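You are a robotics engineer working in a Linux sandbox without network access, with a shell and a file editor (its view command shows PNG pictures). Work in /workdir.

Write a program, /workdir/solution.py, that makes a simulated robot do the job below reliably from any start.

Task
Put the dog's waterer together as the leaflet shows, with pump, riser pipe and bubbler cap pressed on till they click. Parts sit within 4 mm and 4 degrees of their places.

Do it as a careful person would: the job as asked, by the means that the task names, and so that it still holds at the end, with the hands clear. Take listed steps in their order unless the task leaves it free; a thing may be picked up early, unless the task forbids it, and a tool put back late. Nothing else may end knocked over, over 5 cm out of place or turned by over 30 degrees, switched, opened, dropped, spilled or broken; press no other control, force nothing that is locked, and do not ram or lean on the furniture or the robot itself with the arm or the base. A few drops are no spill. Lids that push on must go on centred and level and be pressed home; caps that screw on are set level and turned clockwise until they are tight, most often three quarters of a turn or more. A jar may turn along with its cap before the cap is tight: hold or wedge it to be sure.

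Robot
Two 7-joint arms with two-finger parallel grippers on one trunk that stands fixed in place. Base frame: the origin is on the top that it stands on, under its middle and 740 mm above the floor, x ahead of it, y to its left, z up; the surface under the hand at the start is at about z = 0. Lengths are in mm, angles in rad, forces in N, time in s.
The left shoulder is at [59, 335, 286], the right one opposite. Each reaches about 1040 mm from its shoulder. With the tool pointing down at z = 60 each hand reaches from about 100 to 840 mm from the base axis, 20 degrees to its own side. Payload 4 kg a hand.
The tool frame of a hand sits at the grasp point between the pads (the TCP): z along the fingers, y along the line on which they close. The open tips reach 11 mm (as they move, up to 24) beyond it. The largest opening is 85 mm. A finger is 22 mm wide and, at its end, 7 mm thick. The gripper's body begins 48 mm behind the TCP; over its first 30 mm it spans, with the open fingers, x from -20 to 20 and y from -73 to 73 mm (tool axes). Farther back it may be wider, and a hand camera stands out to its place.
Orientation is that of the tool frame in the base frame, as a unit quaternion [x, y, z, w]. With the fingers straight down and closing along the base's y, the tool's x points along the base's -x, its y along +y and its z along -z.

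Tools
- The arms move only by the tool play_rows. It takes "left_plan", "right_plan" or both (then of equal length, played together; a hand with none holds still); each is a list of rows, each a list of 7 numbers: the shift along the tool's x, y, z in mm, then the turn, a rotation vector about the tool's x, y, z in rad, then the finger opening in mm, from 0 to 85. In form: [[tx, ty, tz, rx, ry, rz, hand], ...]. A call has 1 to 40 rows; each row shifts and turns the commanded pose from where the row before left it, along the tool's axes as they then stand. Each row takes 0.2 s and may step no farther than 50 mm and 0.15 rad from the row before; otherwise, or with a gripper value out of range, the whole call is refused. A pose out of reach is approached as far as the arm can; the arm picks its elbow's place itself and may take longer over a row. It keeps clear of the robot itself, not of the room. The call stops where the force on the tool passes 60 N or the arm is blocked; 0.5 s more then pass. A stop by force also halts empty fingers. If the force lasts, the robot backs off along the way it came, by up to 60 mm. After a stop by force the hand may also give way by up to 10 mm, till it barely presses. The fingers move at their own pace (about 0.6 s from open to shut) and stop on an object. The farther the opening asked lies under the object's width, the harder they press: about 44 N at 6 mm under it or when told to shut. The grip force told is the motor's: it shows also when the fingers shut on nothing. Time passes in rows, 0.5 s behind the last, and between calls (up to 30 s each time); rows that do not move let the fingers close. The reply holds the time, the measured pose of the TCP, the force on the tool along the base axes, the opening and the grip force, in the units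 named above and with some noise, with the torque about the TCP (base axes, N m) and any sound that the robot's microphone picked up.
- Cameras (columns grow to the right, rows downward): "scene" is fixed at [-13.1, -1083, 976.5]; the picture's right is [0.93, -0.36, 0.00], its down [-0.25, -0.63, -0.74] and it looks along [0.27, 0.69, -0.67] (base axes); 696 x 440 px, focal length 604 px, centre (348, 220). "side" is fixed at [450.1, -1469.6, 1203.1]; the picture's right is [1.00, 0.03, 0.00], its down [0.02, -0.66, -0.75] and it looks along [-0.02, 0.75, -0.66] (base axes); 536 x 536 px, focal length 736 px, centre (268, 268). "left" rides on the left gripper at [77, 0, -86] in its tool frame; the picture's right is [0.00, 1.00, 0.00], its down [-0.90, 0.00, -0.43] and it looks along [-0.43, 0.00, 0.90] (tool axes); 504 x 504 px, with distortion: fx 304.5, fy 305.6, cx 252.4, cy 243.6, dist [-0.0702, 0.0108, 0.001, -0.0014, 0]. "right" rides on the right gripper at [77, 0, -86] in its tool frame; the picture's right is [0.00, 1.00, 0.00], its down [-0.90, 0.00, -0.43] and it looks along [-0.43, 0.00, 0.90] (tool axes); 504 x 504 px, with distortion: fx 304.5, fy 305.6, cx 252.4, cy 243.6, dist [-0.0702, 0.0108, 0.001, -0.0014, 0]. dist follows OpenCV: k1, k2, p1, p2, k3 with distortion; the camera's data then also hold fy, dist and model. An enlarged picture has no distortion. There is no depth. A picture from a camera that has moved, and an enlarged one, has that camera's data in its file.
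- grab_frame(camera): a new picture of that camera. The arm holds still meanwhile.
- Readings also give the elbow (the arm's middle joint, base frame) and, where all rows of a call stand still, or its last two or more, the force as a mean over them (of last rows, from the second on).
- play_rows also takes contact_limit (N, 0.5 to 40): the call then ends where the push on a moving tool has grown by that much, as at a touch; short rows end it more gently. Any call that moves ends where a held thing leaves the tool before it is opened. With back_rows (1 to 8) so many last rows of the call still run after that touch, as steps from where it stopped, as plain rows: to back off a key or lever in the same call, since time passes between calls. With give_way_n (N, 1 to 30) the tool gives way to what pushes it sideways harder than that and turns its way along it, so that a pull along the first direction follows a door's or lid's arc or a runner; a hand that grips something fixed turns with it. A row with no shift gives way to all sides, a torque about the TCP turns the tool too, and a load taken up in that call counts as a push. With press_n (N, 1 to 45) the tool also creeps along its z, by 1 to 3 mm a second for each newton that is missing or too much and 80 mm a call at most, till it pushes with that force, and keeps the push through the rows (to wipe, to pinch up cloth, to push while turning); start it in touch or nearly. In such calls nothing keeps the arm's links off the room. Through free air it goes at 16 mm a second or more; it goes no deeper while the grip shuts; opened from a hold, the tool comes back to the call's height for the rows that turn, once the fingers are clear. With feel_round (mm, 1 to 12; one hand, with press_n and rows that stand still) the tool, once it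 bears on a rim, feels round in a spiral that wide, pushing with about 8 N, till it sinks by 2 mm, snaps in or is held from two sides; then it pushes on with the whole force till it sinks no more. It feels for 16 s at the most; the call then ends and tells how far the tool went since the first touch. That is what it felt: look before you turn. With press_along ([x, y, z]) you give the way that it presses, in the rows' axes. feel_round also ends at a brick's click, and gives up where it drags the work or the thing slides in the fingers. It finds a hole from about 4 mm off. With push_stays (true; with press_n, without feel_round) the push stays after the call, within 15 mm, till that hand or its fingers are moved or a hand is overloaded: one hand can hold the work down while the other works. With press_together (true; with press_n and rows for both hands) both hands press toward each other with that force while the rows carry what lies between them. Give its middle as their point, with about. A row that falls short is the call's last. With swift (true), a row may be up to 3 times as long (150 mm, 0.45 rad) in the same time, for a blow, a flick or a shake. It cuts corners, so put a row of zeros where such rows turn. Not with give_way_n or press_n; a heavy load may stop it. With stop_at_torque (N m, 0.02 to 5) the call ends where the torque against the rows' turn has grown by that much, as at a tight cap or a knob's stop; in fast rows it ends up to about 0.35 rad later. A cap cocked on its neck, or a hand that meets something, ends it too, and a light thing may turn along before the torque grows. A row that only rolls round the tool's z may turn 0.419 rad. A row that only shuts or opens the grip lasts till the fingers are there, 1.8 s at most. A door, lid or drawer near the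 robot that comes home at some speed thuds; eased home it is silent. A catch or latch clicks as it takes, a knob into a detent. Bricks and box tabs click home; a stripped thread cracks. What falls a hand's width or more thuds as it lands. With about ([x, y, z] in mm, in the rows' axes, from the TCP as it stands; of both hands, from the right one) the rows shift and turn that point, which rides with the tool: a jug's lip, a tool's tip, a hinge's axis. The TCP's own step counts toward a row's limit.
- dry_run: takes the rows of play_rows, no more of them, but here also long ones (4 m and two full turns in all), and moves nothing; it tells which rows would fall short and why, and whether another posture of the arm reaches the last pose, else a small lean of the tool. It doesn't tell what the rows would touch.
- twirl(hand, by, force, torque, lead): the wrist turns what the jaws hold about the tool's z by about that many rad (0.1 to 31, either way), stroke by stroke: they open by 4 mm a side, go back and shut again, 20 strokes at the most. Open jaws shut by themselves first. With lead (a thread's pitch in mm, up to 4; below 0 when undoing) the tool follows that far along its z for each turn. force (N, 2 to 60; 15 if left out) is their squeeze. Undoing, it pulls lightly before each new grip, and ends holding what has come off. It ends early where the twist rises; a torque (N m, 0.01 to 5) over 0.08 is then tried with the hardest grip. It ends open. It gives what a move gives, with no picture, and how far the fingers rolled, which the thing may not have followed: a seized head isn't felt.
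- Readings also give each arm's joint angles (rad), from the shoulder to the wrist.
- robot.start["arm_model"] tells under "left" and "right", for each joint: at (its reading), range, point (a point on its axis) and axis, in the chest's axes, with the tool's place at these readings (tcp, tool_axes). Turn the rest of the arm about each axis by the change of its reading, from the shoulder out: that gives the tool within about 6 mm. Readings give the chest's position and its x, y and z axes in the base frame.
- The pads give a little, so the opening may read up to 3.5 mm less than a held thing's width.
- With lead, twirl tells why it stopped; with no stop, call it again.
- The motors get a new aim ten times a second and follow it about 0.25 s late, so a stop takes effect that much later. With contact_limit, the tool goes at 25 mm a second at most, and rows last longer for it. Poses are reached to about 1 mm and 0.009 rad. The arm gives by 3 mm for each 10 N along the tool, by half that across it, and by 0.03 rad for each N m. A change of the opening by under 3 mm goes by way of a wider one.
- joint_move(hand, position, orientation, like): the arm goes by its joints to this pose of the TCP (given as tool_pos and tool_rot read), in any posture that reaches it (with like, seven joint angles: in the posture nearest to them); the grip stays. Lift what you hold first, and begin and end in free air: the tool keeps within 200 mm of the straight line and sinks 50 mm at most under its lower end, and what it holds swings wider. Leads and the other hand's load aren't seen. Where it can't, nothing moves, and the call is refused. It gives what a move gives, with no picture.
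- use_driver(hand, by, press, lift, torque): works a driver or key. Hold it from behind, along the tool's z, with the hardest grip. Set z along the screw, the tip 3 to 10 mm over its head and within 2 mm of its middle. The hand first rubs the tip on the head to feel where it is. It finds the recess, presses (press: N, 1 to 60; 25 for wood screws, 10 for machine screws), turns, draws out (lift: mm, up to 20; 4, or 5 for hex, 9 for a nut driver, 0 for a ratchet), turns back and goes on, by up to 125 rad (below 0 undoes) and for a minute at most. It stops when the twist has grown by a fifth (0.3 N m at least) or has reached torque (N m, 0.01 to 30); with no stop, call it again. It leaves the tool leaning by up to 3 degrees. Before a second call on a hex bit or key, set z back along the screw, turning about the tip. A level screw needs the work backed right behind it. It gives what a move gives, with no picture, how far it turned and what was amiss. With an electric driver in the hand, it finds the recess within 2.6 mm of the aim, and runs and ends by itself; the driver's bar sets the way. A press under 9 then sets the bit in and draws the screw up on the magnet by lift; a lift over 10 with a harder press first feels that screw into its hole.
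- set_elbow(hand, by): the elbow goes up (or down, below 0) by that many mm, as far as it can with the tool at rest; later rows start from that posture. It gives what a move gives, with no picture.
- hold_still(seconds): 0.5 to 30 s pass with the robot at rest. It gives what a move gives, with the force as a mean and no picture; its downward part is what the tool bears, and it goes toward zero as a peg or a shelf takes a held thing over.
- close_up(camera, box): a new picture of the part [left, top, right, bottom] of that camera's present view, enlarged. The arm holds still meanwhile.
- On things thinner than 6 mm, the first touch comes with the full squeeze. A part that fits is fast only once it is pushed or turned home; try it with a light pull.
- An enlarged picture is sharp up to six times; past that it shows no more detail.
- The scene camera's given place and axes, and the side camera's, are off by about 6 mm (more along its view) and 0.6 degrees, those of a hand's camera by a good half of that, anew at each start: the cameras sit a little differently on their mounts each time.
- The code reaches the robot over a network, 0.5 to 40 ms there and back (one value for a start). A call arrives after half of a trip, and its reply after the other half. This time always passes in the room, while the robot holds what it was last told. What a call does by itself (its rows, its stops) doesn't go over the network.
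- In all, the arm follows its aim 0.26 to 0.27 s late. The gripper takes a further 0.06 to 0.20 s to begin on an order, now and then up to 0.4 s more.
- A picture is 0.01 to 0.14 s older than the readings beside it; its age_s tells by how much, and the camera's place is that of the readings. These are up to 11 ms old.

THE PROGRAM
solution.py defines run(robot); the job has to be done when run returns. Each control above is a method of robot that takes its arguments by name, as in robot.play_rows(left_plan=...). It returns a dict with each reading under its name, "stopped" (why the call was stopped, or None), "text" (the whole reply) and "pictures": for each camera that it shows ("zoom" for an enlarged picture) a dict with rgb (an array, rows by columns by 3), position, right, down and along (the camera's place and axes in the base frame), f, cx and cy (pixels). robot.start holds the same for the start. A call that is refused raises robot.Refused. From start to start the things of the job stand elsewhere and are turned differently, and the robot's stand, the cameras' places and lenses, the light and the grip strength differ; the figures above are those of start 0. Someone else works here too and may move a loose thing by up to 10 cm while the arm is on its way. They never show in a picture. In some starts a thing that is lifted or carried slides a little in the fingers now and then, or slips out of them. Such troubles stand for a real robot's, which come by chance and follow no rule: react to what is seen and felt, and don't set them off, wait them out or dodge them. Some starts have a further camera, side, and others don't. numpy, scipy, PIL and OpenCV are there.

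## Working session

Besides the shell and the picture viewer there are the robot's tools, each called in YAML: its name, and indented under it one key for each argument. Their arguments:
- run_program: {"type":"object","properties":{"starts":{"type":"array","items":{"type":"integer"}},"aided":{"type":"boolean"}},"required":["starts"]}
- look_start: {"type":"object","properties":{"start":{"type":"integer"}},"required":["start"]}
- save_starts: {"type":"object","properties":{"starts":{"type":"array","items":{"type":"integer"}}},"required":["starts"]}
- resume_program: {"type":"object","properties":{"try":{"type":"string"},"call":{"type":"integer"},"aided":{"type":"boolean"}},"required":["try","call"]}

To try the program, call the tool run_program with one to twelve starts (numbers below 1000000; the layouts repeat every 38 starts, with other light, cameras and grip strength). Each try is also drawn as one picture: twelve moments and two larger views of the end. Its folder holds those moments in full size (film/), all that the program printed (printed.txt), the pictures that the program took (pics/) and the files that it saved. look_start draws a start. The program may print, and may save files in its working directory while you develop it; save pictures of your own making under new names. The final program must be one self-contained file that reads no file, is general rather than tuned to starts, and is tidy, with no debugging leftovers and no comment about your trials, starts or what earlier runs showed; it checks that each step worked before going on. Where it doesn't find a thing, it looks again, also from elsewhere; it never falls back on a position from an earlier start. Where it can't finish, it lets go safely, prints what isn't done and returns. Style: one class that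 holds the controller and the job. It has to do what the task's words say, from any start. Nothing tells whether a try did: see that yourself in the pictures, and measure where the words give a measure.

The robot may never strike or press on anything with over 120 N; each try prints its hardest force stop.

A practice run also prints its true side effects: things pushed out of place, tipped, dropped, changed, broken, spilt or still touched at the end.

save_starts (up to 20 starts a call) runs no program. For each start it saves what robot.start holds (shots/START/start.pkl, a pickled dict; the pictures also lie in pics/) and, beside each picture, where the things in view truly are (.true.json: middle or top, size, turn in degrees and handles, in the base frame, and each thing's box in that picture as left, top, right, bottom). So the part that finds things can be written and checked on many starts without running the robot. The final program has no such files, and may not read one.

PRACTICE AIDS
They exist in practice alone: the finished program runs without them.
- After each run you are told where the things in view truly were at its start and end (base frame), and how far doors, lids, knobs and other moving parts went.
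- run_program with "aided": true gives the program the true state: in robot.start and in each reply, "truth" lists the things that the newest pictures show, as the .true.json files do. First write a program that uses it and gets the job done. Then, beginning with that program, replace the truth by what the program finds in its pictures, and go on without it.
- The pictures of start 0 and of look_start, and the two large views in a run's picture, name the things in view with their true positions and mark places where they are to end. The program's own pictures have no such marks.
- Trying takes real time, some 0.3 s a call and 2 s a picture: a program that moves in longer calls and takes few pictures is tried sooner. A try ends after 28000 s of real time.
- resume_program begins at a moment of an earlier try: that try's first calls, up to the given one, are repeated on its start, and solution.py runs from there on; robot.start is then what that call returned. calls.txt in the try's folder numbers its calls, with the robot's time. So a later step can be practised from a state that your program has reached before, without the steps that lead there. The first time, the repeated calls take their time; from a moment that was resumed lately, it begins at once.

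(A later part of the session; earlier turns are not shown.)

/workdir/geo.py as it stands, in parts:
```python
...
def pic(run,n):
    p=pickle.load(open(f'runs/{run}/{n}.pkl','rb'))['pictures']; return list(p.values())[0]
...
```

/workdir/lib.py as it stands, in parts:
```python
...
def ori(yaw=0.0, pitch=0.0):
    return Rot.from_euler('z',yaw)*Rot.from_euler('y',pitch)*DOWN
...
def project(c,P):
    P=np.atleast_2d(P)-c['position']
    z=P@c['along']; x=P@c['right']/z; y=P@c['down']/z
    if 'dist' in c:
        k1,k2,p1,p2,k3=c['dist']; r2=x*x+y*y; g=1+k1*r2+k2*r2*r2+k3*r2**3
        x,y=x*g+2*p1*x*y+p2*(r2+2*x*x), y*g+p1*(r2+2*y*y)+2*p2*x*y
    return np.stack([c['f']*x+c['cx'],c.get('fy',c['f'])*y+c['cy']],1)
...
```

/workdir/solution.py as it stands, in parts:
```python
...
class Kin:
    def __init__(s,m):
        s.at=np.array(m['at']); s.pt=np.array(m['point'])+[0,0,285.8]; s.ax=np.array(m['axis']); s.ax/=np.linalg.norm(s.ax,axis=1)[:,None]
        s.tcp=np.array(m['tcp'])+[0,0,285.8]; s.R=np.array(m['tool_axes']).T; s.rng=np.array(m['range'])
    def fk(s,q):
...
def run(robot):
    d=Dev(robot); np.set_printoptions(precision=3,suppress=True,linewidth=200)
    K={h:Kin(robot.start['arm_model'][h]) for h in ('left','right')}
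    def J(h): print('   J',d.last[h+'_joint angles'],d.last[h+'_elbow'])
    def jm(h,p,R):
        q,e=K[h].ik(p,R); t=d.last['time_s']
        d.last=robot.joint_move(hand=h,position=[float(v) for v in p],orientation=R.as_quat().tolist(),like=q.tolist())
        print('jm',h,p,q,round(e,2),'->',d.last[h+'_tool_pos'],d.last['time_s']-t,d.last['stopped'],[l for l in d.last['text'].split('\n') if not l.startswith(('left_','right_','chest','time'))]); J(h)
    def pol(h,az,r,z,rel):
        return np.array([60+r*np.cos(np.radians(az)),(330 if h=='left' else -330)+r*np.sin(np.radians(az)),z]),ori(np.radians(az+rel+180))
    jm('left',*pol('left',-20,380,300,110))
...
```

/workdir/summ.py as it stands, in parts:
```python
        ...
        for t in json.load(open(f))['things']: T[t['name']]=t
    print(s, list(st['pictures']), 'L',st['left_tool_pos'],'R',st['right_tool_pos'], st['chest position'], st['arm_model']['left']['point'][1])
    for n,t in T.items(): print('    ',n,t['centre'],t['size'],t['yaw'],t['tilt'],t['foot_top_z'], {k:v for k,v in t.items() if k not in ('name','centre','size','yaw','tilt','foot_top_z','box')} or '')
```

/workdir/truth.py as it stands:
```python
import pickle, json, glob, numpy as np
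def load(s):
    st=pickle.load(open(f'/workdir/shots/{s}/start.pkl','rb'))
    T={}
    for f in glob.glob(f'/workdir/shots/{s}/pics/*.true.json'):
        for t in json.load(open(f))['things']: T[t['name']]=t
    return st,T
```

```bash
cd /workdir && cat > v1.py <<'E'
from geo import *
from lib import *
ims=[]
for n,R,axes in (('hand_a',ori(np.pi/2),(0,2)),('hand_b',ori(np.pi/2),(0,2)),('hand_c',ori(0),(0,2))):
    c=pic('008_start0',n); p=np.array([400,-200,150.])
    # rectify onto plane y=-200
    X,Z=np.meshgrid(np.arange(-160,160,.625),np.arange(280,-40,-.625))
    P=np.c_[p[0]+X.ravel(),np.full(X.size,p[1]),p[2]+Z.ravel()]
    uv=project(c,P).reshape(*X.shape,2).astype(np.float32)
    im=cv2.remap(cv2.convertScaleAbs(c['rgb'][:,:,::-1],alpha=1.5),uv[...,0],uv[...,1],cv2.INTER_CUBIC)
    for g in range(-150,281,50):
        cv2.line(im,(int((g+160)*1.6),0),(int((g+160)*1.6),511),(0,0,255),1); cv2.line(im,(0,int((280-g)*1.6)),(511,int((280-g)*1.6)),(0,0,255),1)
        cv2.putText(im,str(g),(0,int((280-g)*1.6)-2),0,.4,(0,0,255)); cv2.putText(im,str(g),(int((g+160)*1.6)+2,508),0,.4,(0,0,255))
    ims.append(im)
ims.append(cv2.resize(pic('008_start0','room')['rgb'][:,:,::-1],(512,512)))
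cv2.imwrite('v/a.png',np.vstack([np.hstack(ims[:2]),np.hstack(ims[2:])]))
E
python3 v1.py; ls -l --time-style=full-iso runs/008_start0 | head -20
```

```text
total 6304
-rw-r--r-- 1 agent agent     825 1970-01-01 00:00:00.000000000 +0000 calls.txt
drwxr-xr-x 2 agent agent    4096 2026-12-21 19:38:32.244415155 +0000 film
-rw-r--r-- 1 agent agent 1545055 1970-01-01 00:00:00.000000000 +0000 film.png
-rw-r--r-- 1 agent agent  862550 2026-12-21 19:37:29.500539886 +0000 hand_a.pkl
-rw-r--r-- 1 agent agent  384407 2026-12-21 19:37:29.528412994 +0000 hand_a.png
-rw-r--r-- 1 agent agent  862550 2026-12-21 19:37:32.874070426 +0000 hand_b.pkl
-rw-r--r-- 1 agent agent  383992 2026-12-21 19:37:32.896413110 +0000 hand_b.png
-rw-r--r-- 1 agent agent  862550 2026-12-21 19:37:37.197379381 +0000 hand_c.pkl
-rw-r--r-- 1 agent agent  380748 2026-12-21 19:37:37.220413259 +0000 hand_c.png
drwxr-xr-x 2 agent agent    4096 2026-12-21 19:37:43.771080196 +0000 pics
-rw-r--r-- 1 agent agent    5671 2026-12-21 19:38:15.704414585 +0000 printed.txt
-rw-r--r-- 1 agent agent  762739 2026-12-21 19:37:43.788413485 +0000 room.pkl
-rw-r--r-- 1 agent agent  366272 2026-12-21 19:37:43.808413486 +0000 room.png
-rw-r--r-- 1 agent agent    6304 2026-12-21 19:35:47.668944209 +0000 solution.py
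```

View /workdir/v/a.png

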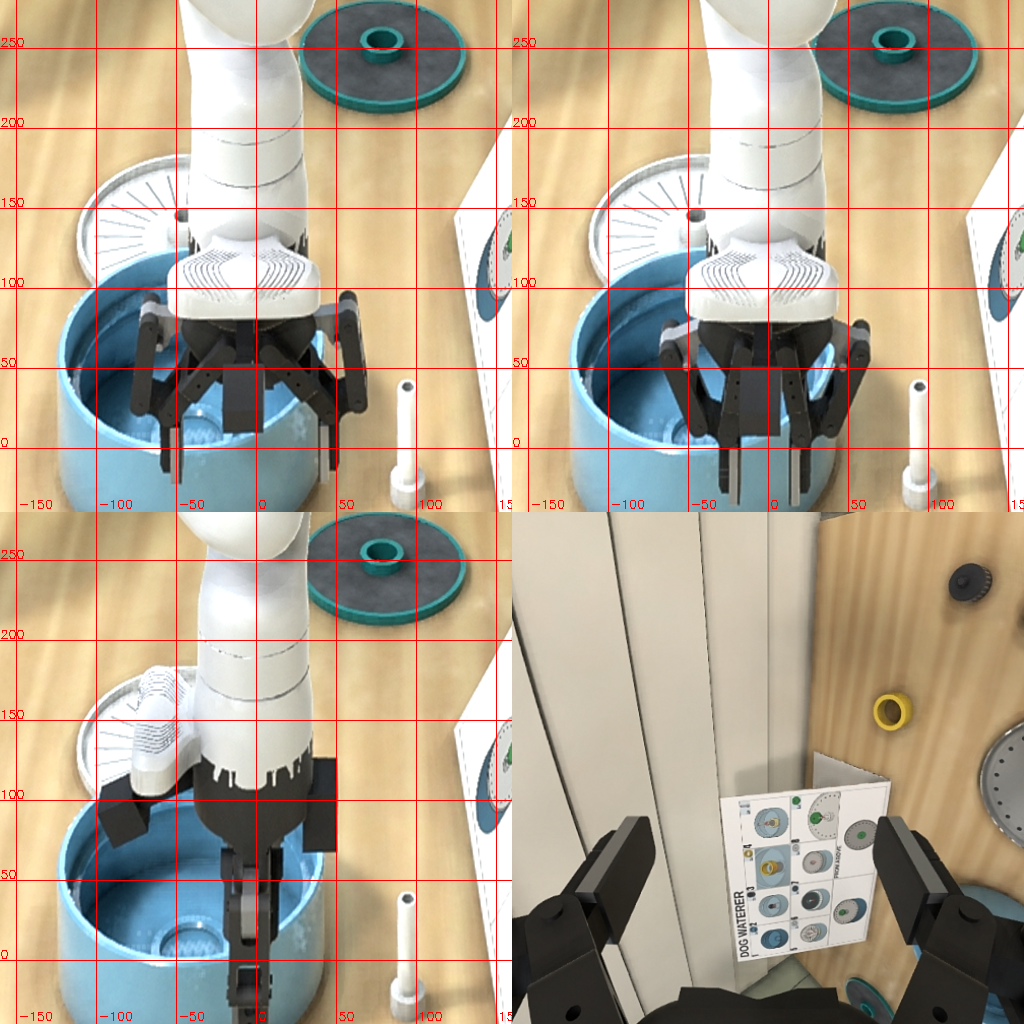

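```bash
cd /workdir && python3 - <<'E'
from truth import *
np.set_printoptions(precision=1,suppress=True)
def ray(c,u,v):
    d=c['along']+c['right']*(u-c['cx'])/c['f']+c['down']*(v-c['cy'])/c['f']; return c['position'],d/np.linalg.norm(d)
def hit(c,u,v,z=0):
    o,d=ray(c,u,v); return o+d*(z-o[2])/d[2]
c4=load(4)[0]['pictures']['scene']; c0=load(0)[0]['pictures']['side']; c18=load(18)[0]['pictures']['scene']
print('4',[hit(c4,u/1.3,v/1.3) for u,v in ((735,385),(393,570),(153,257))])
print('18',[hit(c18,u/1.3,(v-700)/1.3) for u,v in ((782,1048),(467,1265),(193,914))])
print('0',[hit(c0,u,v) for u,v in ((453,453),(16,446),(400,131))])
for z in (500,600,700,800):
    print(z,'4:',hit(c4,465,21,z),hit(c4,696,92,z),' 0:',hit(c0,411,32,z),hit(c0,517,410,z))
E
```

```text
4 [array([ 763.5, -627.6,    0. ]), array([ -70., -600.,    0.]), array([-71.9, 612.2,   0. ])]
18 [array([ 762.4, -778.6,    0. ]), array([-103.6, -777.7,    0. ]), array([-98.7, 442.4,   0. ])]
0 [array([ 781.7, -630.5,    0. ]), array([ -63.6, -639.3,    0. ]), array([805.1, 561.1,   0. ])]
500 4: [1148.4  224.   500. ] [1152.9 -621.2  500. ]  0: [728.1 152.2 500. ] [ 729.4 -916.6  500. ]
600 4: [872.7 -40.  600. ] [ 876.5 -740.8  600. ]  0: [688.6 -78.4 600. ] [ 689.6 -995.3  600. ]
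700 4: [ 597.  -304.1  700. ] [ 600.  -860.5  700. ]  0: [ 649.  -309.1  700. ] [  649.9 -1073.9   700. ]
800 4: [ 321.3 -568.1  800. ] [ 323.5 -980.1  800. ]  0: [ 609.5 -539.8  800. ] [  610.2 -1152.6   800. ]
```

```bash
cd /workdir && mkdir -p src && cat > src/00_head.py <<'E'
"""Puts the dog's waterer together: pump, foam ring, riser pipe, tray, filter, dish, bubbler cap.

Every part is a body of revolution. Parts are found by colour in the hand cameras' pictures and
measured by fitting their outlines to enlarged pictures. Lengths are in mm, angles in rad.
"""
import itertools

import cv2
import numpy as np
from scipy.optimize import least_squares
from scipy.spatial.transform import Rotation

UP = np.array([0.0, 0.0, 1.0])
SIDE = {"left": 1.0, "right": -1.0}
OTHER = {"left": "right", "right": "left"}
ORDER = ("pump", "ring", "pipe", "tray", "filter", "dish", "cap")

# profile: half section as (radius, height); rims: circles and walls: cylinders that show as edges;
# width, tips: diameter gripped and height of the fingertips; entry, seat: height of the part's
# foot where it meets its mate and where it rests; clicks: whether it snaps on.
PARTS = {
    "basin": dict(
        profile=[(0, 0), (95.5, 0), (95.5, 80), (91.4, 80), (89, 59), (80.3, 59), (80.3, 4), (29.5, 4),
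                 (29.5, 9), (23.5, 9), (21.7, 7), (21.7, 4), (0, 4)],
        rims=[(95.5, 80), (91.4, 80), (80.3, 59), (29.5, 9), (23.5, 9)], walls=[], seat=0.0),
    "pump": dict(
        profile=[(0, 0), (21, 0), (21, 27), (19, 30), (4.8, 30), (4.8, 40), (3.6, 42), (0, 42)],
        rims=[(21, 27), (19, 30), (4.8, 40), (3.6, 42), (21, 1)], walls=[(21, 2, 26), (4.8, 31, 39)],
        width=42.0, tips=10.0, entry=9.0, seat=4.0, clicks=True),
    "ring": dict(
        profile=[(21.8, 0), (29, 0), (29, 24), (21.8, 24)],
        rims=[(29, 24), (21.8, 24), (29, 0)], walls=[(29, 1, 23)],
        width=58.0, tips=6.0, entry=34.0, seat=9.0, clicks=False),
    "pipe": dict(
        profile=[(4.6, 0), (12, 0), (12, 13), (7, 13), (7, 73.5), (5.8, 76), (4.6, 76)],
        rims=[(12, 0), (12, 13), (4.6, 76)], walls=[(12, 1, 12), (7, 15, 73)],
        width=14.0, tips=42.0, entry=46.0, seat=34.0, clicks=True),
    "tray": dict(
        profile=[(8.7, 0), (87, 0), (87, 9), (84, 9), (84, 3), (14, 3), (14, 17.5), (12.5, 20), (8.7, 20)],
        rims=[(87, 9), (84, 9), (8.7, 20), (14, 17.5)], walls=[],
        width=28.0, tips=5.5, entry=110.0, seat=59.0, clicks=False),
    "filter": dict(
        profile=[(14.8, 0), (78, 0), (78, 7), (20, 7), (20, 18), (14.8, 18)],
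        rims=[(78, 7), (74, 7), (20, 18), (14.8, 18)], walls=[],
        width=40.0, tips=8.5, entry=79.0, seat=62.0, clicks=False),
    "dish": dict(
        profile=[(8.8, 0), (96, 0), (96, 11), (93, 11), (93, 4), (16, 6), (16, 24), (8.8, 24)],
        rims=[(95.5, 11), (16, 24), (8.8, 24)], walls=[],
        width=32.0, tips=9.0, entry=110.0, seat=78.0, clicks=False),
    "cap": dict(
        profile=[(0, 0), (14, 0), (14, 13), (23, 13), (23, 20.5), (4, 25.8), (0, 25.8)],
        rims=[(23, 20.5), (23, 13), (4, 26), (14, 0)], walls=[],
        width=46.0, tips=6.0, entry=110.0, seat=100.0, clicks=True),
}
for _part in PARTS.values():
    _part["radius"], _part["height"] = np.max(_part["profile"], axis=0)

LEAFLET = (420.0, 193.0, 265.0)     # width, depth and height of the leaning sheet
WRIST = 309.5                       # from the grasp point back to the wrist's centre
HOVER = 105.0                       # fingertips' height while a part is looked at


class Assembler:
    """Controller for both arms, and the job."""

    def __init__(self, robot):
        self.robot = robot
        self.state = robot.start
        self.arms = {hand: self.read_arm(hand) for hand in SIDE}
        self.opening = {hand: 85.0 for hand in SIDE}
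        self.mount = {hand: np.zeros(6) for hand in SIDE}
        self.place = {}
        self.leaflet = None
        self.done = []
        self.held = None
        self.sections = {}

E
cat > src/10_arm.py <<'E'
    # ------------------------------------------------------------------ arm geometry

    def read_arm(self, hand):
        """The arm's joint axes and tool pose in the base frame."""
        model = self.robot.start["arm_model"][hand]
        chest = np.array(self.robot.start["chest position"])
        axes = np.array(model["axis"])
        return dict(at=np.array(model["at"]), range=np.array(model["range"]),
                    points=np.array(model["point"]) + chest, tcp=np.array(model["tcp"]) + chest,
                    axes=axes / np.linalg.norm(axes, axis=1, keepdims=True),
                    tool=Rotation.from_matrix(np.array(model["tool_axes"]).T).as_matrix())

    @staticmethod
    def turn(vector):
        return cv2.Rodrigues(np.asarray(vector, float))[0]

    @staticmethod
    def turn_of(matrix):
        return Rotation.from_matrix(matrix).as_rotvec()

    @staticmethod
    def wrap(angle):
        return (angle + np.pi) % (2 * np.pi) - np.pi

    def attitude(self, heading, lean=0.0):
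        """Tool pointing down, camera towards heading; a positive lean tips the wrist that way too."""
        return self.turn(UP * heading) @ self.turn([0, lean, 0]) @ np.diag([1.0, -1.0, -1.0])

    @staticmethod
    def heading_of(axes):
        return np.arctan2(axes[0, 1], -axes[1, 1])

    def shoulder(self, hand):
        points = self.arms[hand]["points"]
        return np.array([points[0, 0], points[0, 1], points[1, 2]])

    def bearing(self, hand, point):
        away = point[:2] - self.shoulder(hand)[:2]
        return np.arctan2(away[1], away[0])

    def forward(self, hand, joints):
        """Tool position and axes, and the joints' points and axes."""
        arm = self.arms[hand]
        axes, shift, points, lines = np.eye(3), np.zeros(3), [], []
        for point, axis, angle in zip(arm["points"], arm["axes"], joints - arm["at"]):
            points.append(axes @ point + shift)
            lines.append(axes @ axis)
            step = self.turn(axis * angle)
            shift = shift + axes @ (point - step @ point)
            axes = axes @ step
        return axes @ arm["tcp"] + shift, axes @ arm["tool"], np.array(points), np.array(lines)

    def posture(self, hand, position, axes):
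        """Joint angles that reach the pose with the elbow on top, or None."""
        arm = self.arms[hand]
        swing = arm["axes"][0, 2] * self.bearing(hand, position - WRIST * axes[:, 2])
        joints = np.array([swing, 0.3, 0.0, 1.8, 0.0, 1.0, 0.0])
        _, tool, _, lines = self.forward(hand, joints)
        joints[6] = np.arctan2(np.cross(tool[:, 1], axes[:, 1]) @ lines[6], tool[:, 1] @ axes[:, 1])
        for _ in range(25):
            tcp, tool, points, lines = self.forward(hand, joints)
            error = np.r_[position - tcp, 300 * self.turn_of(axes @ tool.T)]
            if np.linalg.norm(error) < 0.5:
                room = np.minimum(joints - arm["range"][:, 0], arm["range"][:, 1] - joints)
                return joints if (room > [0.1, 0.1, 0.1, 0.015, 0.1, 0.05, 0.3]).all() else None
            jacobian = np.c_[np.cross(lines, tcp - points), 300 * lines].T
            jacobian[:, 2] = 0
            step = jacobian.T @ np.linalg.solve(jacobian @ jacobian.T + 100 * np.eye(6), error)
            joints += np.clip(step, -0.4, 0.4)
        return None

    def within_reach(self, hand, position, axes):
        wrist = position - WRIST * axes[:, 2]
        roll = self.wrap(self.heading_of(axes) - self.bearing(hand, wrist))
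        return 250 < np.linalg.norm(wrist - self.shoulder(hand)) < 715 and abs(roll) < 2.6

    @staticmethod
    def tip_reach(opening):
        """How far the fingertips stand out beyond the grasp point."""
        return float(np.interp(opening, [0, 14, 28, 42, 58, 72, 85], [24.2, 24.2, 23.7, 22.3, 19.2, 15.4, 11]))

    def hand_balls(self, opening):
        """The hand as balls (x, y, z, radius) in the tool frame."""
        tip, half = self.tip_reach(opening), opening / 2
        balls = [(0, 0, -72, 24), (0, 0, -105, 40), (0, 0, -150, 42), (0, 0, -200, 40), (0, 0, -255, 45),
                 (0, 0, -WRIST, 50), (82, 0, -96, 21), (55, 0, -105, 15), (-40, 0, -100, 22)]
        for side in (-1, 1):
            balls += [(x, side * (half + 4), tip - z, 6) for x in (-5.5, 5.5) for z in (6, 18, 30)]
            balls += [(0, side * (half + 13), tip - 50, 18), (0, side * 54, -62, 19), (0, side * 54, -85, 17),
                      (0, side * 26, -66, 21), (57, side * 25, -145, 24)]
        return np.array(balls, float)

    def part_balls(self, name):
        """A held part as balls in the tool frame."""
        part, (foot, axis) = PARTS[name], self.held["pose"]
        frame = self.frame_of(axis)
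        if part["radius"] > 50:
            angles = np.linspace(0, 2 * np.pi, 24, endpoint=False)
            centres, radius = self.circle(part["radius"] - 8, 6, angles), 9.0
        else:
            radius = part["radius"]
            centres = np.outer(np.linspace(min(radius, 12), part["height"] - min(radius, 12), 4), UP)
        return np.c_[foot + centres @ frame.T, np.full(len(centres), radius)]

    # ------------------------------------------------------------------ room

    def clearance(self, centres, radii, ignore=()):
        """The least gap between some balls and all that stands around."""
        x, y, z = centres.T
        posts = [(*self.shoulder(hand)[:2], 50, 345) for hand in SIDE] + [(-10, 0, 85, 110)]
        far, left = 640.0, 430.0
        for name, (foot, axis) in self.place.items():
            radius, height = PARTS[name]["radius"], PARTS[name]["height"]
            middle = foot + axis * height / 2
            far, left = max(far, middle[0] + radius + 45), max(left, middle[1] + radius + 10)
            if axis[2] < 0.9:
                radius = height = np.hypot(radius, height / 2)
                height += middle[2]
            else:
                height += foot[2]
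            if name not in ignore:
                posts.append((middle[0], middle[1], radius, height))
        px, py, pr, ph = np.array(posts).T[:, :, None]
        aside, above = np.hypot(x - px, y - py) - pr, z - ph
        gaps = list(np.where((aside > 0) & (above > 0), np.hypot(aside, above), np.maximum(aside, above)))
        if self.leaflet is not None:
            width, depth, height = LEAFLET
            back, across, _ = ((centres - [*self.leaflet[:2], 0]) @ self.turn(UP * self.leaflet[2])).T
            front = (z * depth - back * height) / np.hypot(depth, height)
            gaps.append(np.max([front, -back, np.abs(across) - width / 2, z - height], axis=0) - 5)
            far = max(far, self.leaflet[0] + depth + 25)
        shelf = np.maximum(np.maximum(far - 170 - x, 655 - z), y + 150)
        gaps += [far - x, left - y, shelf]
        return float((np.min(gaps, axis=0) - radii).min())

    def pose_clearance(self, poses, balls, ignore=()):
        centres = np.concatenate([position + balls[:, :3] @ axes.T for position, axes in poses])
        return self.clearance(centres, np.tile(balls[:, 3], len(poses)), ignore)

    def swing_clearance(self, hand, begin, end):
        """The hand's least gap while the joints go evenly from one posture to another."""
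        poses = [self.forward(hand, begin + share * (end - begin))[:2] for share in np.linspace(0, 1, 25)]
        return self.pose_clearance(poses, self.hand_balls(self.opening[hand]))

    def choose_pose(self, hands, pose_for, leans, balls, ignore, like=None):
        """The reachable heading and lean with the most room and the least lean.

        pose_for(axes) gives the grasp point; the pose is tried there and up to a hand's width above.
        """
        options = []
        for hand, lean, heading in itertools.product(hands, leans, np.radians(np.arange(0, 360, 10))):
            axes = self.attitude(heading, lean)
            position = pose_for(axes)
            if not self.within_reach(hand, position, axes):
                continue
            gap = self.pose_clearance([(position + rise * UP, axes) for rise in (0, 30, 65, 100)], balls, ignore)
            roll = self.wrap(heading - self.bearing(hand, position - WRIST * axes[:, 2]))
            wanted = 1.6 * SIDE[hand] if like is None else like
            cost = (100 * abs(lean) + 2 * abs(roll - wanted) + 0.5 * max(0, 25 - gap) + 6 * max(0, 7 - gap)
                    + 40 * hands.index(hand))
            options.append((cost, gap, hand, position, axes, lean))
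        for _, gap, hand, position, axes, lean in sorted(options, key=lambda option: option[0])[:60]:
            if gap > 0 and self.posture(hand, position, axes) is not None:
                return dict(hand=hand, position=position, axes=axes, lean=lean, gap=gap)
        return None

E
cat > src/20_move.py <<'E'
    # ------------------------------------------------------------------ motion

    def pose(self, hand):
        return (np.array(self.state[hand + "_tool_pos"], float),
                Rotation.from_quat(self.state[hand + "_tool_rot"]).as_matrix())

    def joints(self, hand):
        return np.array(self.state[hand + "_joint angles"], float)

    def play(self, hand, rows, **options):
        """Plays rows of six numbers at the present opening; returns why it stopped, or None."""
        rows = [[*map(float, row), float(self.opening[hand])] for row in rows]
        for first in range(0, len(rows), 40):
            self.state = self.robot.play_rows(**{hand + "_plan": rows[first:first + 40]}, **options)
            if self.state["stopped"]:
                return self.state["stopped"]
        return None

    def rows_through(self, hand, poses):
        rows, (position, axes) = [], self.pose(hand)
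        for next_position, next_axes in poses:
            rows.append(np.r_[(next_position - position) @ axes, self.turn_of(axes.T @ next_axes)])
            position, axes = next_position, next_axes
        return rows

    def line(self, begin, end, step):
        """Poses from begin (left out) to end, at most step apart."""
        shift, turn = end[0] - begin[0], self.turn_of(begin[1].T @ end[1])
        count = int(max(np.linalg.norm(shift) / step, np.linalg.norm(turn) / 0.12)) + 1
        return [(begin[0] + share * shift, begin[1] @ self.turn(share * turn))
                for share in np.arange(1, count + 1) / count]

    def glide(self, hand, position, axes=None, step=30.0, rest=0, **options):
        """Moves the tool in a straight line; returns why it stopped, or None."""
        begin = self.pose(hand)
        poses = self.line(begin, (position, begin[1] if axes is None else axes), step)
        return self.play(hand, self.rows_through(hand, poses) + [np.zeros(6)] * rest, **options)

    def settle(self, hand, position, axes, within=0.4):
        """Corrects what the joints' friction leaves of the way to a pose."""
        for _ in range(6):
            now, now_axes = self.pose(hand)
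            error, twist = position - now, self.turn_of(now_axes.T @ axes)
            if np.hypot(*error[:2]) < within and abs(error[2]) < 2 * within and np.linalg.norm(twist) < 0.009:
                break
            stopped = self.glide(hand, now + 0.8 * error, now_axes @ self.turn(0.7 * twist))
            if stopped:
                return stopped
        return None

    def set_fingers(self, hand, opening):
        self.opening[hand] = opening
        self.play(hand, [np.zeros(6)] * 2)

    def swing(self, hand, position, axes):
        """Takes the empty hand through free air to a pose, with the elbow on top."""
        goal = self.posture(hand, position, axes)
        if goal is None:
            raise RuntimeError(f"the {hand} hand cannot reach {np.round(position)}")
        stops = [(position, axes)]
        direct = self.swing_clearance(hand, self.joints(hand), goal)
        ends = min(self.swing_clearance(hand, joints, joints) for joints in (self.joints(hand), goal))
        if direct < min(20, ends - 3):
            halfway = (self.joints(hand) + goal) / 2
            halfway[1:6] = 0.05, 0.0, 1.75, 0.0, np.pi - 1.8
            stops.insert(0, self.forward(hand, halfway)[:2])
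        for position, axes in stops:
            like = self.posture(hand, position, axes)
            try:
                self.state = self.robot.joint_move(
                    hand=hand, position=position.tolist(), orientation=Rotation.from_matrix(axes).as_quat().tolist(),
                    like=(goal if like is None else like).tolist())
            except self.robot.Refused as refusal:
                raise RuntimeError(f"the {hand} arm has no way to {np.round(position)}: {refusal}") from None
            if self.state["stopped"]:
                raise RuntimeError(f"the {hand} arm was stopped: {self.state['stopped']}")

E
cat > src/30_see.py <<'E'
    # ------------------------------------------------------------------ pictures

    @staticmethod
    def circle(radius, height, angles):
        return np.c_[radius * np.cos(angles), radius * np.sin(angles), np.full(len(angles), float(height))]

    def frame_of(self, axis):
        """Axes of a frame whose z is the given one."""
        first = np.cross([0.0, 1.0, 0.0] if abs(axis[1]) < 0.9 else [1.0, 0.0, 0.0], axis)
        first /= np.linalg.norm(first)
        return np.c_[first, np.cross(axis, first), axis]

E
cat > dev_collect.py <<'E'
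import time, pickle
from lib_ import *
E
cat > dev_collect.py <<'E'

import time, pickle
NAMES={'waterer basin':'basin','waterer pump':'pump','riser pipe':'pipe','foam ring':'ring','filter tray':'tray','carbon filter':'filter','drinking dish':'dish','bubbler cap':'cap'}
def run(robot):
    a=Assembler(robot); np.set_printoptions(precision=2,suppress=True,linewidth=200); t0=time.time()
    for t in robot.start['truth']:
        if t['name'] in NAMES: a.place[NAMES[t['name']]]=(np.array([*t['centre'][:2],0.]),UP)
        else:
            th=np.radians(t['yaw']+90); a.leaflet=np.array([t['centre'][0]-96.5*np.cos(th),t['centre'][1]-96.5*np.sin(th),th])
    out={}
    def proj(c,P):
        P=P-c['position']; z=P@c['along']; x=P@c['right']/z; y=P@c['down']/z; r2=x*x+y*y; g=1-.0702*r2+.0108*r2*r2
        return c['f']*x*g+c['cx'],c['f']*y*g+c['cy'],z
    def shot(h,name,target=None,half=None):
        a.play(h,[np.zeros(6)])
        c=robot.grab_frame(camera=h)['pictures'][h]; out[name]=dict(c,hand=h,pose=a.pose(h),opening=a.opening[h])
        if target is not None:
            u,v,z=proj(c,target); w=min(250,max(42,304.5*half/z)); u=np.clip(u,w,504-w); v=np.clip(v,w,504-w)
            out[name+'_z']=dict(robot.close_up(camera=h,box=[int(u-w),int(v-w),int(u-w)+int(2*w),int(v-w)+int(2*w)])['pictures']['zoom'],hand=h,pose=a.pose(h),opening=a.opening[h])
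        print(name,'sim',a.state['time_s'],'real',round(time.time()-t0),a.joints(h))
    V=lambda *v:np.array(v,float)
    try:
        for h in ('left','right'):
            p,R=a.pose(h); a.glide(h,V(min(p[0],430),p[1],320))
        a.swing('left',V(370,210,320),a.attitude(-np.pi/2)); shot('left','L1')
        a.swing('right',V(370,-220,320),a.attitude(-np.pi/2)); shot('right','R2')
        a.swing('right',V(380,-340,320),a.attitude(np.pi/2)); shot('right','R1')
        b=a.place['basin'][0]
        for h in ('left','right'):
            s=SIDE[h]; az=a.bearing(h,b)
            for k,(roll,z,side) in enumerate(((-1.55,180,0),(1.6,180,0),(1.6,280,70),(1.6,280,-70))):
                R=a.attitude(az+s*roll); p=b+z*UP+side*R[:,1]
                if k<2: a.swing(h,p,R)
                else: a.glide(h,p,R)
                shot(h,f'cal_{h}{k}',b+40*UP,120)
            for n in (('tray','filter') if h=='left' else ('pump','ring','pipe','dish','cap')):
                P=PARTS[n]; f=a.place[n][0]; op=min(85,P['width']+16)
                g=a.choose_pose([h],lambda R:f+UP*(P['tips']+11*abs(R[2,0]))-a.tip_reach(P['width'])*R[:,2],np.radians(np.arange(-32,33,4)),a.hand_balls(op),[n])
                if g is None: print('no grasp',n); continue
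                print(n,np.degrees(g['lean']),np.degrees(a.heading_of(g['axes'])),g['gap'])
                a.swing(h,g['position']+UP*(HOVER+(30 if n=='pipe' else 0)-P['tips']),g['axes'])
                shot(h,n,f+UP*P['height']/2,45 if n=='pipe' else 38)
            a.swing(h,V(360,270,300) if h=='left' else V(380,-420,300),a.attitude(s*np.pi/2)); shot(h,'park_'+h)
    finally:
        pickle.dump(out,open('data.pkl','wb'))
E
cat src/*.py dev_collect.py > solution.py
```

```text
(no output)
```

run_program:
  starts: [0,9,18,30]
  aided: true

```text
start 0: the program ran to its end; ended at 116 s after 77 calls; force stops 0; side effects: none; picture: runs/009_start0/film.png
truly, at the start (base frame, mm): waterer basin middle [350.0, -17.0, 40.0], turned 98.0 degrees; foam ring middle [588.0, -333.0, 12.0], turned 70.0 degrees; filter tray middle [330.0, 195.0, 10.0], turned -90.0 degrees; carbon filter middle [499.0, 428.0, 9.0], turned 132.0 degrees; drinking dish middle [345.0, -294.0, 12.0], turned -53.0 degrees; waterer pump middle [510.0, -517.0, 21.0], turned 77.0 degrees; riser pipe middle [503.0, -54.0, 38.0], turned -17.0 degrees; bubbler cap middle [419.0, -488.0, 13.0], turned 169.0 degrees; dog waterer leaflet middle [658.0, 6.0, 133.0], turned -87.0 degrees
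truly, at the end (base frame, mm): waterer basin middle [350.0, -17.0, 40.0], turned 98.0 degrees; foam ring middle [588.0, -333.0, 12.0], turned 70.0 degrees; filter tray middle [330.0, 195.0, 10.0], turned -90.0 degrees; carbon filter middle [499.0, 428.0, 9.0], turned 132.0 degrees; drinking dish middle [345.0, -294.0, 12.0], turned -53.0 degrees; waterer pump middle [510.0, -517.0, 21.0], turned 77.0 degrees; riser pipe middle [503.0, -54.0, 38.0], turned -17.0 degrees; bubbler cap middle [419.0, -488.0, 13.0], turned 169.0 degrees; dog waterer leaflet middle [658.0, 6.0, 133.0], turned -87.0 degrees
L1 sim 7.0 real 8 [ 0.29  0.07 -0.09  1.75  0.01  1.32  1.2 ]
R2 sim 20.9 real 18 [ 0.21  0.07 -0.13  1.75  0.01  1.33 -1.92]
R1 sim 32.5 real 27 [-0.1   0.04 -0.06  1.78 -0.    1.32  1.6 ]
cal_left0 sim 35.6 real 31 [ 0.86  0.47 -0.02  1.68  0.01  0.99  1.54]
cal_left1 sim 46.2 real 41 [ 0.89  0.46  0.02  1.69 -0.01  0.99 -1.58]
cal_left2 sim 48.6 real 45 [ 0.88  0.53  0.03  1.24 -0.02  1.38 -1.58]
cal_left3 sim 50.9 real 50 [ 0.9   0.21  0.02  1.71  0.    1.22 -1.61]
tray 0.0 70.0 73.74304081645373
tray sim 54.6 real 56 [ 0.47  0.27  0.01  2.23 -0.01  0.64 -1.68]
filter 0.0 -40.00000000000002 27.633600071575188
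filter sim 64.2 real 69 [-0.23  0.54 -0.02  1.76  0.01  0.84  0.91]
park_left sim 73.6 real 79 [ 0.2   0.02  0.01  1.87 -0.    1.26 -1.76]
cal_right0 sim 77.2 real 85 [ 0.81  0.41 -0.01  1.77  0.    0.95  1.55]
cal_right1 sim 87.8 real 94 [ 0.83  0.41  0.02  1.77 -0.01  0.95 -1.58]
cal_right2 sim 90.2 real 98 [ 0.84  0.15  0.01  1.78 -0.    1.21 -1.61]
cal_right3 sim 92.7 real 102 [ 0.83  0.47  0.03  1.33 -0.01  1.34 -1.58]
pump 0.0 -109.99999999999999 30.227198016036688
pump sim 97.9 real 109 [-0.39  0.61  0.02  1.63 -0.01  0.9  -1.51]
ring 0.0 -90.00000000000001 57.9267139546115
ring sim 101.0 real 114 [-0.01  0.69 -0.01  1.48  0.01  0.98 -1.58]
pipe 0.0 -59.99999999999999 26.82117660051314
pipe sim 104.5 real 120 [ 0.56  0.64  0.02  1.45 -0.02  1.06 -1.59]
dish 0.0 -80.00000000000003 125.76874044604176
dish sim 108.5 real 125 [ 0.13  0.25  0.02  2.27 -0.01  0.62 -1.51]
cap 0.0 -140.0 27.367510516501056
cap sim 111.9 real 131 [-0.41  0.44  0.01  1.95 -0.    0.75 -2.02]
park_right sim 115.5 real 134 [-0.33  0.08 -0.05  1.8   0.01  1.26 -1.31]

start 9: the program ran to its end; ended at 102 s after 77 calls; force stops 0; side effects: none; picture: runs/009_start9/film.png
truly, at the start (base frame, mm): waterer basin middle [257.0, -124.0, 40.0], turned 6.0 degrees; foam ring middle [450.0, -390.0, 12.0], turned -76.0 degrees; filter tray middle [202.0, 104.0, 10.0], turned -102.0 degrees; carbon filter middle [367.0, 324.0, 9.0], turned 72.0 degrees; drinking dish middle [289.0, -393.0, 12.0], turned -84.0 degrees; waterer pump middle [43.0, -446.0, 21.0], turned 138.0 degrees; riser pipe middle [265.0, -534.0, 38.0], turned 140.0 degrees; bubbler cap middle [197.0, -570.0, 13.0], turned -159.0 degrees; dog waterer leaflet middle [551.0, -49.0, 133.0], turned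 -85.0 degrees
truly, at the end (base frame, mm): waterer basin middle [257.0, -124.0, 40.0], turned 6.0 degrees; foam ring middle [450.0, -390.0, 12.0], turned -76.0 degrees; filter tray middle [202.0, 104.0, 10.0], turned -102.0 degrees; carbon filter middle [367.0, 324.0, 9.0], turned 72.0 degrees; drinking dish middle [289.0, -393.0, 12.0], turned -84.0 degrees; waterer pump middle [43.0, -446.0, 21.0], turned 138.0 degrees; riser pipe middle [265.0, -534.0, 38.0], turned 140.0 degrees; bubbler cap middle [197.0, -570.0, 13.0], turned -159.0 degrees; dog waterer leaflet middle [551.0, -49.0, 133.0], turned -85.0 degrees
L1 sim 6.8 real 8 [ 0.42  0.06  0.06  1.75 -0.01  1.32  1.21]
R2 sim 10.1 real 13 [ 0.36  0.06  0.03  1.76 -0.    1.33 -1.9 ]
R1 sim 21.7 real 23 [ 0.05  0.04  0.09  1.78 -0.    1.32  1.61]
cal_left0 sim 25.3 real 28 [ 1.15  0.56 -0.01  1.53  0.01  1.06  1.55]
cal_left1 sim 35.9 real 38 [ 1.16  0.55  0.01  1.53 -0.01  1.05 -1.59]
cal_left2 sim 38.2 real 42 [ 1.17  0.65  0.02  1.03 -0.01  1.47 -1.59]
cal_left3 sim 40.5 real 46 [ 1.16  0.31  0.    1.57 -0.01  1.26 -1.59]
tray 0.0 29.999999999999996 69.59560230700501
tray sim 44.4 real 51 [ 1.03  0.21  0.03  2.33 -0.01  0.61 -1.51]
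filter 0.0 140.0 26.209995169892807
filter sim 49.0 real 58 [ 0.05  0.29  0.04  2.21 -0.01  0.64 -2.45]
park_left sim 52.5 real 64 [ 0.13  0.02 -0.06  1.87  0.    1.25 -1.77]
cal_right0 sim 56.0 real 71 [ 0.74  0.13 -0.07  2.19  0.02  0.82  1.53]
cal_right1 sim 66.6 real 84 [ 0.85  0.13  0.05  2.19 -0.01  0.82 -1.57]
cal_right2 sim 68.9 real 90 [ 0.79 -0.19 -0.02  2.11 -0.    1.22 -1.61]
cal_right3 sim 71.2 real 94 [ 0.78  0.15 -0.02  1.79  0.01  1.2  -1.6 ]
pump 24.000000000000004 -109.99999999999999 57.6524303969733
pump sim 79.4 real 102 [-1.77  0.26  0.07  2.41 -0.06  0.89 -0.03]
ring 0.0 -130.0 26.53949078220421
ring sim 87.4 real 111 [-0.13  0.45  0.04  1.95 -0.03  0.75 -2.08]
pipe 0.0 -140.0 33.642541320856004
pipe sim 90.9 real 116 [-0.76  0.18  0.03  2.21  0.    0.74 -1.66]
dish -4.0 -120.00000000000001 67.49777003349531
dish sim 94.3 real 121 [-0.17  0.17  0.01  2.39  0.11  0.61 -2.  ]
cap 0.0 -149.99999999999997 35.268710687261375
cap sim 98.4 real 126 [-1.    0.24  0.06  2.3  -0.02  0.61 -1.53]
park_right sim 101.8 real 130 [-0.31  0.08 -0.04  1.8   0.    1.26 -1.3 ]

start 18: the program ran to its end; ended at 93 s after 77 calls; force stops 0; side effects: none; picture: runs/009_start18/film.png
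truly, at the start (base frame, mm): waterer basin middle [329.0, -177.0, 40.0], turned -79.0 degrees; foam ring middle [567.0, -552.0, 12.0], turned -174.0 degrees; filter tray middle [182.0, 99.0, 10.0], turned -33.0 degrees; carbon filter middle [484.0, 121.0, 9.0], turned -21.0 degrees; drinking dish middle [345.0, -434.0, 12.0], turned -110.0 degrees; waterer pump middle [341.0, -637.0, 21.0], turned 9.0 degrees; riser pipe middle [432.0, -585.0, 38.0], turned -1.0 degrees; bubbler cap middle [188.0, -645.0, 13.0], turned -127.0 degrees; dog waterer leaflet middle [599.0, -230.0, 133.0], turned -93.0 degrees
truly, at the end (base frame, mm): waterer basin middle [329.0, -177.0, 40.0], turned -79.0 degrees; foam ring middle [567.0, -552.0, 12.0], turned -174.0 degrees; filter tray middle [182.0, 99.0, 10.0], turned -33.0 degrees; carbon filter middle [484.0, 121.0, 9.0], turned -21.0 degrees; drinking dish middle [345.0, -434.0, 12.0], turned -110.0 degrees; waterer pump middle [341.0, -637.0, 21.0], turned 9.0 degrees; riser pipe middle [432.0, -585.0, 38.0], turned -1.0 degrees; bubbler cap middle [188.0, -645.0, 13.0], turned -127.0 degrees; dog waterer leaflet middle [599.0, -230.0, 133.0], turned -93.0 degrees
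L1 sim 6.9 real 9 [ 0.42  0.06  0.06  1.75 -0.01  1.32  1.22]
R2 sim 10.1 real 14 [ 0.31  0.06 -0.03  1.76  0.    1.32 -1.92]
R1 sim 21.7 real 23 [-0.01  0.04  0.03  1.78 -0.    1.33  1.61]
cal_left0 sim 25.2 real 28 [ 1.06  0.73 -0.04  1.21  0.03  1.21  1.53]
cal_left1 sim 35.8 real 37 [ 1.09  0.73  0.02  1.21 -0.01  1.21 -1.58]
cal_left2 sim 38.1 real 41 [ 1.09  0.81  0.03  0.79 -0.03  1.51 -1.59]
cal_left3 sim 40.5 real 46 [ 1.1   0.51  0.02  1.24 -0.01  1.42 -1.59]
tray 0.0 29.999999999999996 71.0780606518305
tray sim 45.2 real 51 [ 1.07  0.2  -0.    2.34  0.    0.59 -1.6 ]
filter 0.0 70.0 89.23357905213663
filter sim 49.0 real 58 [ 0.47  0.58  0.02  1.69 -0.02  0.87 -1.66]
park_left sim 52.0 real 63 [ 0.26  0.01  0.07  1.87  0.    1.26 -1.76]
cal_right0 sim 55.0 real 68 [ 0.48  0.18 -0.03  2.12  0.01  0.84  1.54]
cal_right1 sim 65.5 real 79 [ 0.53  0.18  0.02  2.13 -0.01  0.84 -1.58]
cal_right2 sim 67.9 real 83 [ 0.53 -0.13  0.01  2.07  0.    1.2  -1.61]
cal_right3 sim 70.2 real 90 [ 0.52  0.21  0.01  1.71 -0.    1.22 -1.59]
pump 0.0 -140.0 55.89646080603424
pump sim 75.7 real 97 [-0.82  0.48  0.02  1.88 -0.01  0.79 -1.6 ]
ring 0.0 -120.00000000000001 50.59319982321222
ring sim 79.1 real 102 [-0.41  0.74  0.    1.37  0.    1.02 -1.68]
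pipe 0.0 -130.0 57.539134734573494
pipe sim 82.4 real 108 [-0.61  0.49 -0.01  1.72  0.01  0.93 -1.68]
dish 0.0 -109.99999999999999 102.80752355647734
dish sim 85.6 real 113 [-0.34  0.28  0.02  2.23 -0.01  0.64 -1.55]
cap 0.0 -160.00000000000003 105.49356923387539
cap sim 89.5 real 119 [-1.15  0.35  0.05  2.12 -0.03  0.67 -1.58]
park_right sim 93.3 real 122 [-0.33  0.08 -0.05  1.8   0.01  1.26 -1.3 ]

start 30: the program crashed; ended at 105 s after 63 calls; force stops 0; side effects: none; picture: runs/009_start30/film.png
truly, at the start (base frame, mm): waterer basin middle [314.0, -61.0, 40.0], turned -70.0 degrees; foam ring middle [184.0, -458.0, 12.0], turned -104.0 degrees; filter tray middle [263.0, 187.0, 10.0], turned -92.0 degrees; carbon filter middle [402.0, 418.0, 9.0], turned -100.0 degrees; drinking dish middle [525.0, -373.0, 12.0], turned -118.0 degrees; waterer pump middle [350.0, -495.0, 21.0], turned 32.0 degrees; riser pipe middle [391.0, 199.0, 38.0], turned -28.0 degrees; bubbler cap middle [151.0, -344.0, 13.0], turned -161.0 degrees; dog waterer leaflet middle [624.0, 40.0, 133.0], turned -90.0 degrees
truly, at the end (base frame, mm): waterer basin middle [314.0, -61.0, 40.0], turned -70.0 degrees; foam ring middle [184.0, -458.0, 12.0], turned -104.0 degrees; filter tray middle [263.0, 187.0, 10.0], turned -92.0 degrees; carbon filter middle [402.0, 418.0, 9.0], turned -100.0 degrees; drinking dish middle [525.0, -373.0, 12.0], turned -118.0 degrees; waterer pump middle [350.0, -495.0, 21.0], turned 32.0 degrees; riser pipe middle [391.0, 199.0, 38.0], turned -28.0 degrees; bubbler cap middle [151.0, -344.0, 13.0], turned -161.0 degrees; dog waterer leaflet middle [624.0, 40.0, 133.0], turned -90.0 degrees
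L1 sim 7.2 real 8 [ 0.32  0.07 -0.06  1.75  0.01  1.33  1.2 ]
R2 sim 21.3 real 20 [ 0.24  0.06 -0.1   1.76  0.01  1.33 -1.91]
R1 sim 32.9 real 28 [-0.07  0.04 -0.04  1.78 -0.    1.32  1.6 ]
cal_left0 sim 36.1 real 32 [ 0.97  0.5  -0.03  1.63  0.02  1.01  1.54]
cal_left1 sim 46.6 real 42 [ 0.99  0.49  0.01  1.64 -0.01  1.   -1.59]
cal_left2 sim 49.0 real 46 [ 1.    0.57  0.02  1.16 -0.01  1.42 -1.59]
cal_left3 sim 51.3 real 50 [ 0.99  0.25  0.01  1.67  0.    1.23 -1.59]
tray 0.0 59.99999999999999 60.576574214618404
tray sim 55.0 real 56 [ 0.63  0.18  0.02  2.38 -0.01  0.59 -1.65]
filter 0.0 -40.00000000000002 27.633600071575188
filter sim 64.5 real 67 [-0.29  0.37 -0.04  2.07  0.02  0.7   0.93]
park_left sim 73.9 real 76 [ 0.18  0.02 -0.02  1.87  0.    1.25 -1.77]
cal_right0 sim 77.5 real 82 [ 0.8   0.3  -0.02  1.95  0.01  0.89  1.54]
cal_right1 sim 88.1 real 93 [ 0.81  0.3   0.    1.95 -0.    0.89 -1.59]
cal_right2 sim 90.4 real 97 [ 0.81  0.02 -0.01  1.93  0.    1.2  -1.62]
cal_right3 sim 92.8 real 101 [ 0.81  0.34  0.    1.53  0.    1.27 -1.6 ]
pump 0.0 -120.00000000000001 90.87393672094335
pump sim 98.1 real 107 [-0.53  0.34 -0.    2.13 -0.    0.68 -1.57]
ring 12.000000000000002 -50.00000000000001 76.57173438081313
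ring sim 104.3 real 114 [-0.82  0.2   0.01  2.4  -0.01  0.74 -0.04]
pipe 0.0 -30.00000000000003 33.23305724651476
Traceback (most recent call last):
  File "solution.py", line 373, in run
    a.swing(h,g['position']+UP*(HOVER+(30 if n=='pipe' else 0)-P['tips']),g['axes'])
    ~~~~~~~^^^^^^^^^^^^^^^^^^^^^^^^^^^^^^^^^^^^^^^^^^^^^^^^^^^^^^^^^^^^^^^^^^^^^^^^^
  File "solution.py", line 317, in swing
    raise RuntimeError(f"the {hand} arm has no way to {np.round(position)}: {refusal}") from None
RuntimeError: the right arm has no way to [391. 199. 159.]: it found no way there; nothing moved
```

```bash
ls /workdir/runs
```

```text
002_start1
004_start0
005_start0
006_start0
007_start0
008_start0
009_start0
009_start18
009_start30
009_start9
```

```bash
cd /workdir && python3 - <<'E'
import pickle,cv2,numpy as np
d=pickle.load(open('runs/009_start9/data.pkl','rb'))
ns=['L1','R2','R1','park_left','cal_left1','cal_left1_z','cal_right2_z','pump','pump_z','ring_z','pipe','pipe_z','tray_z','filter_z','dish_z','cap_z']
a=[cv2.putText(cv2.resize(d[n]['rgb'][:,:,::-1],(360,360),interpolation=cv2.INTER_AREA),n,(5,15),0,.5,(0,0,255)) for n in ns]
cv2.imwrite('v/a.png',np.vstack([np.hstack(a[i:i+4]) for i in range(0,16,4)]))
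E
```

```text
(no output)
```

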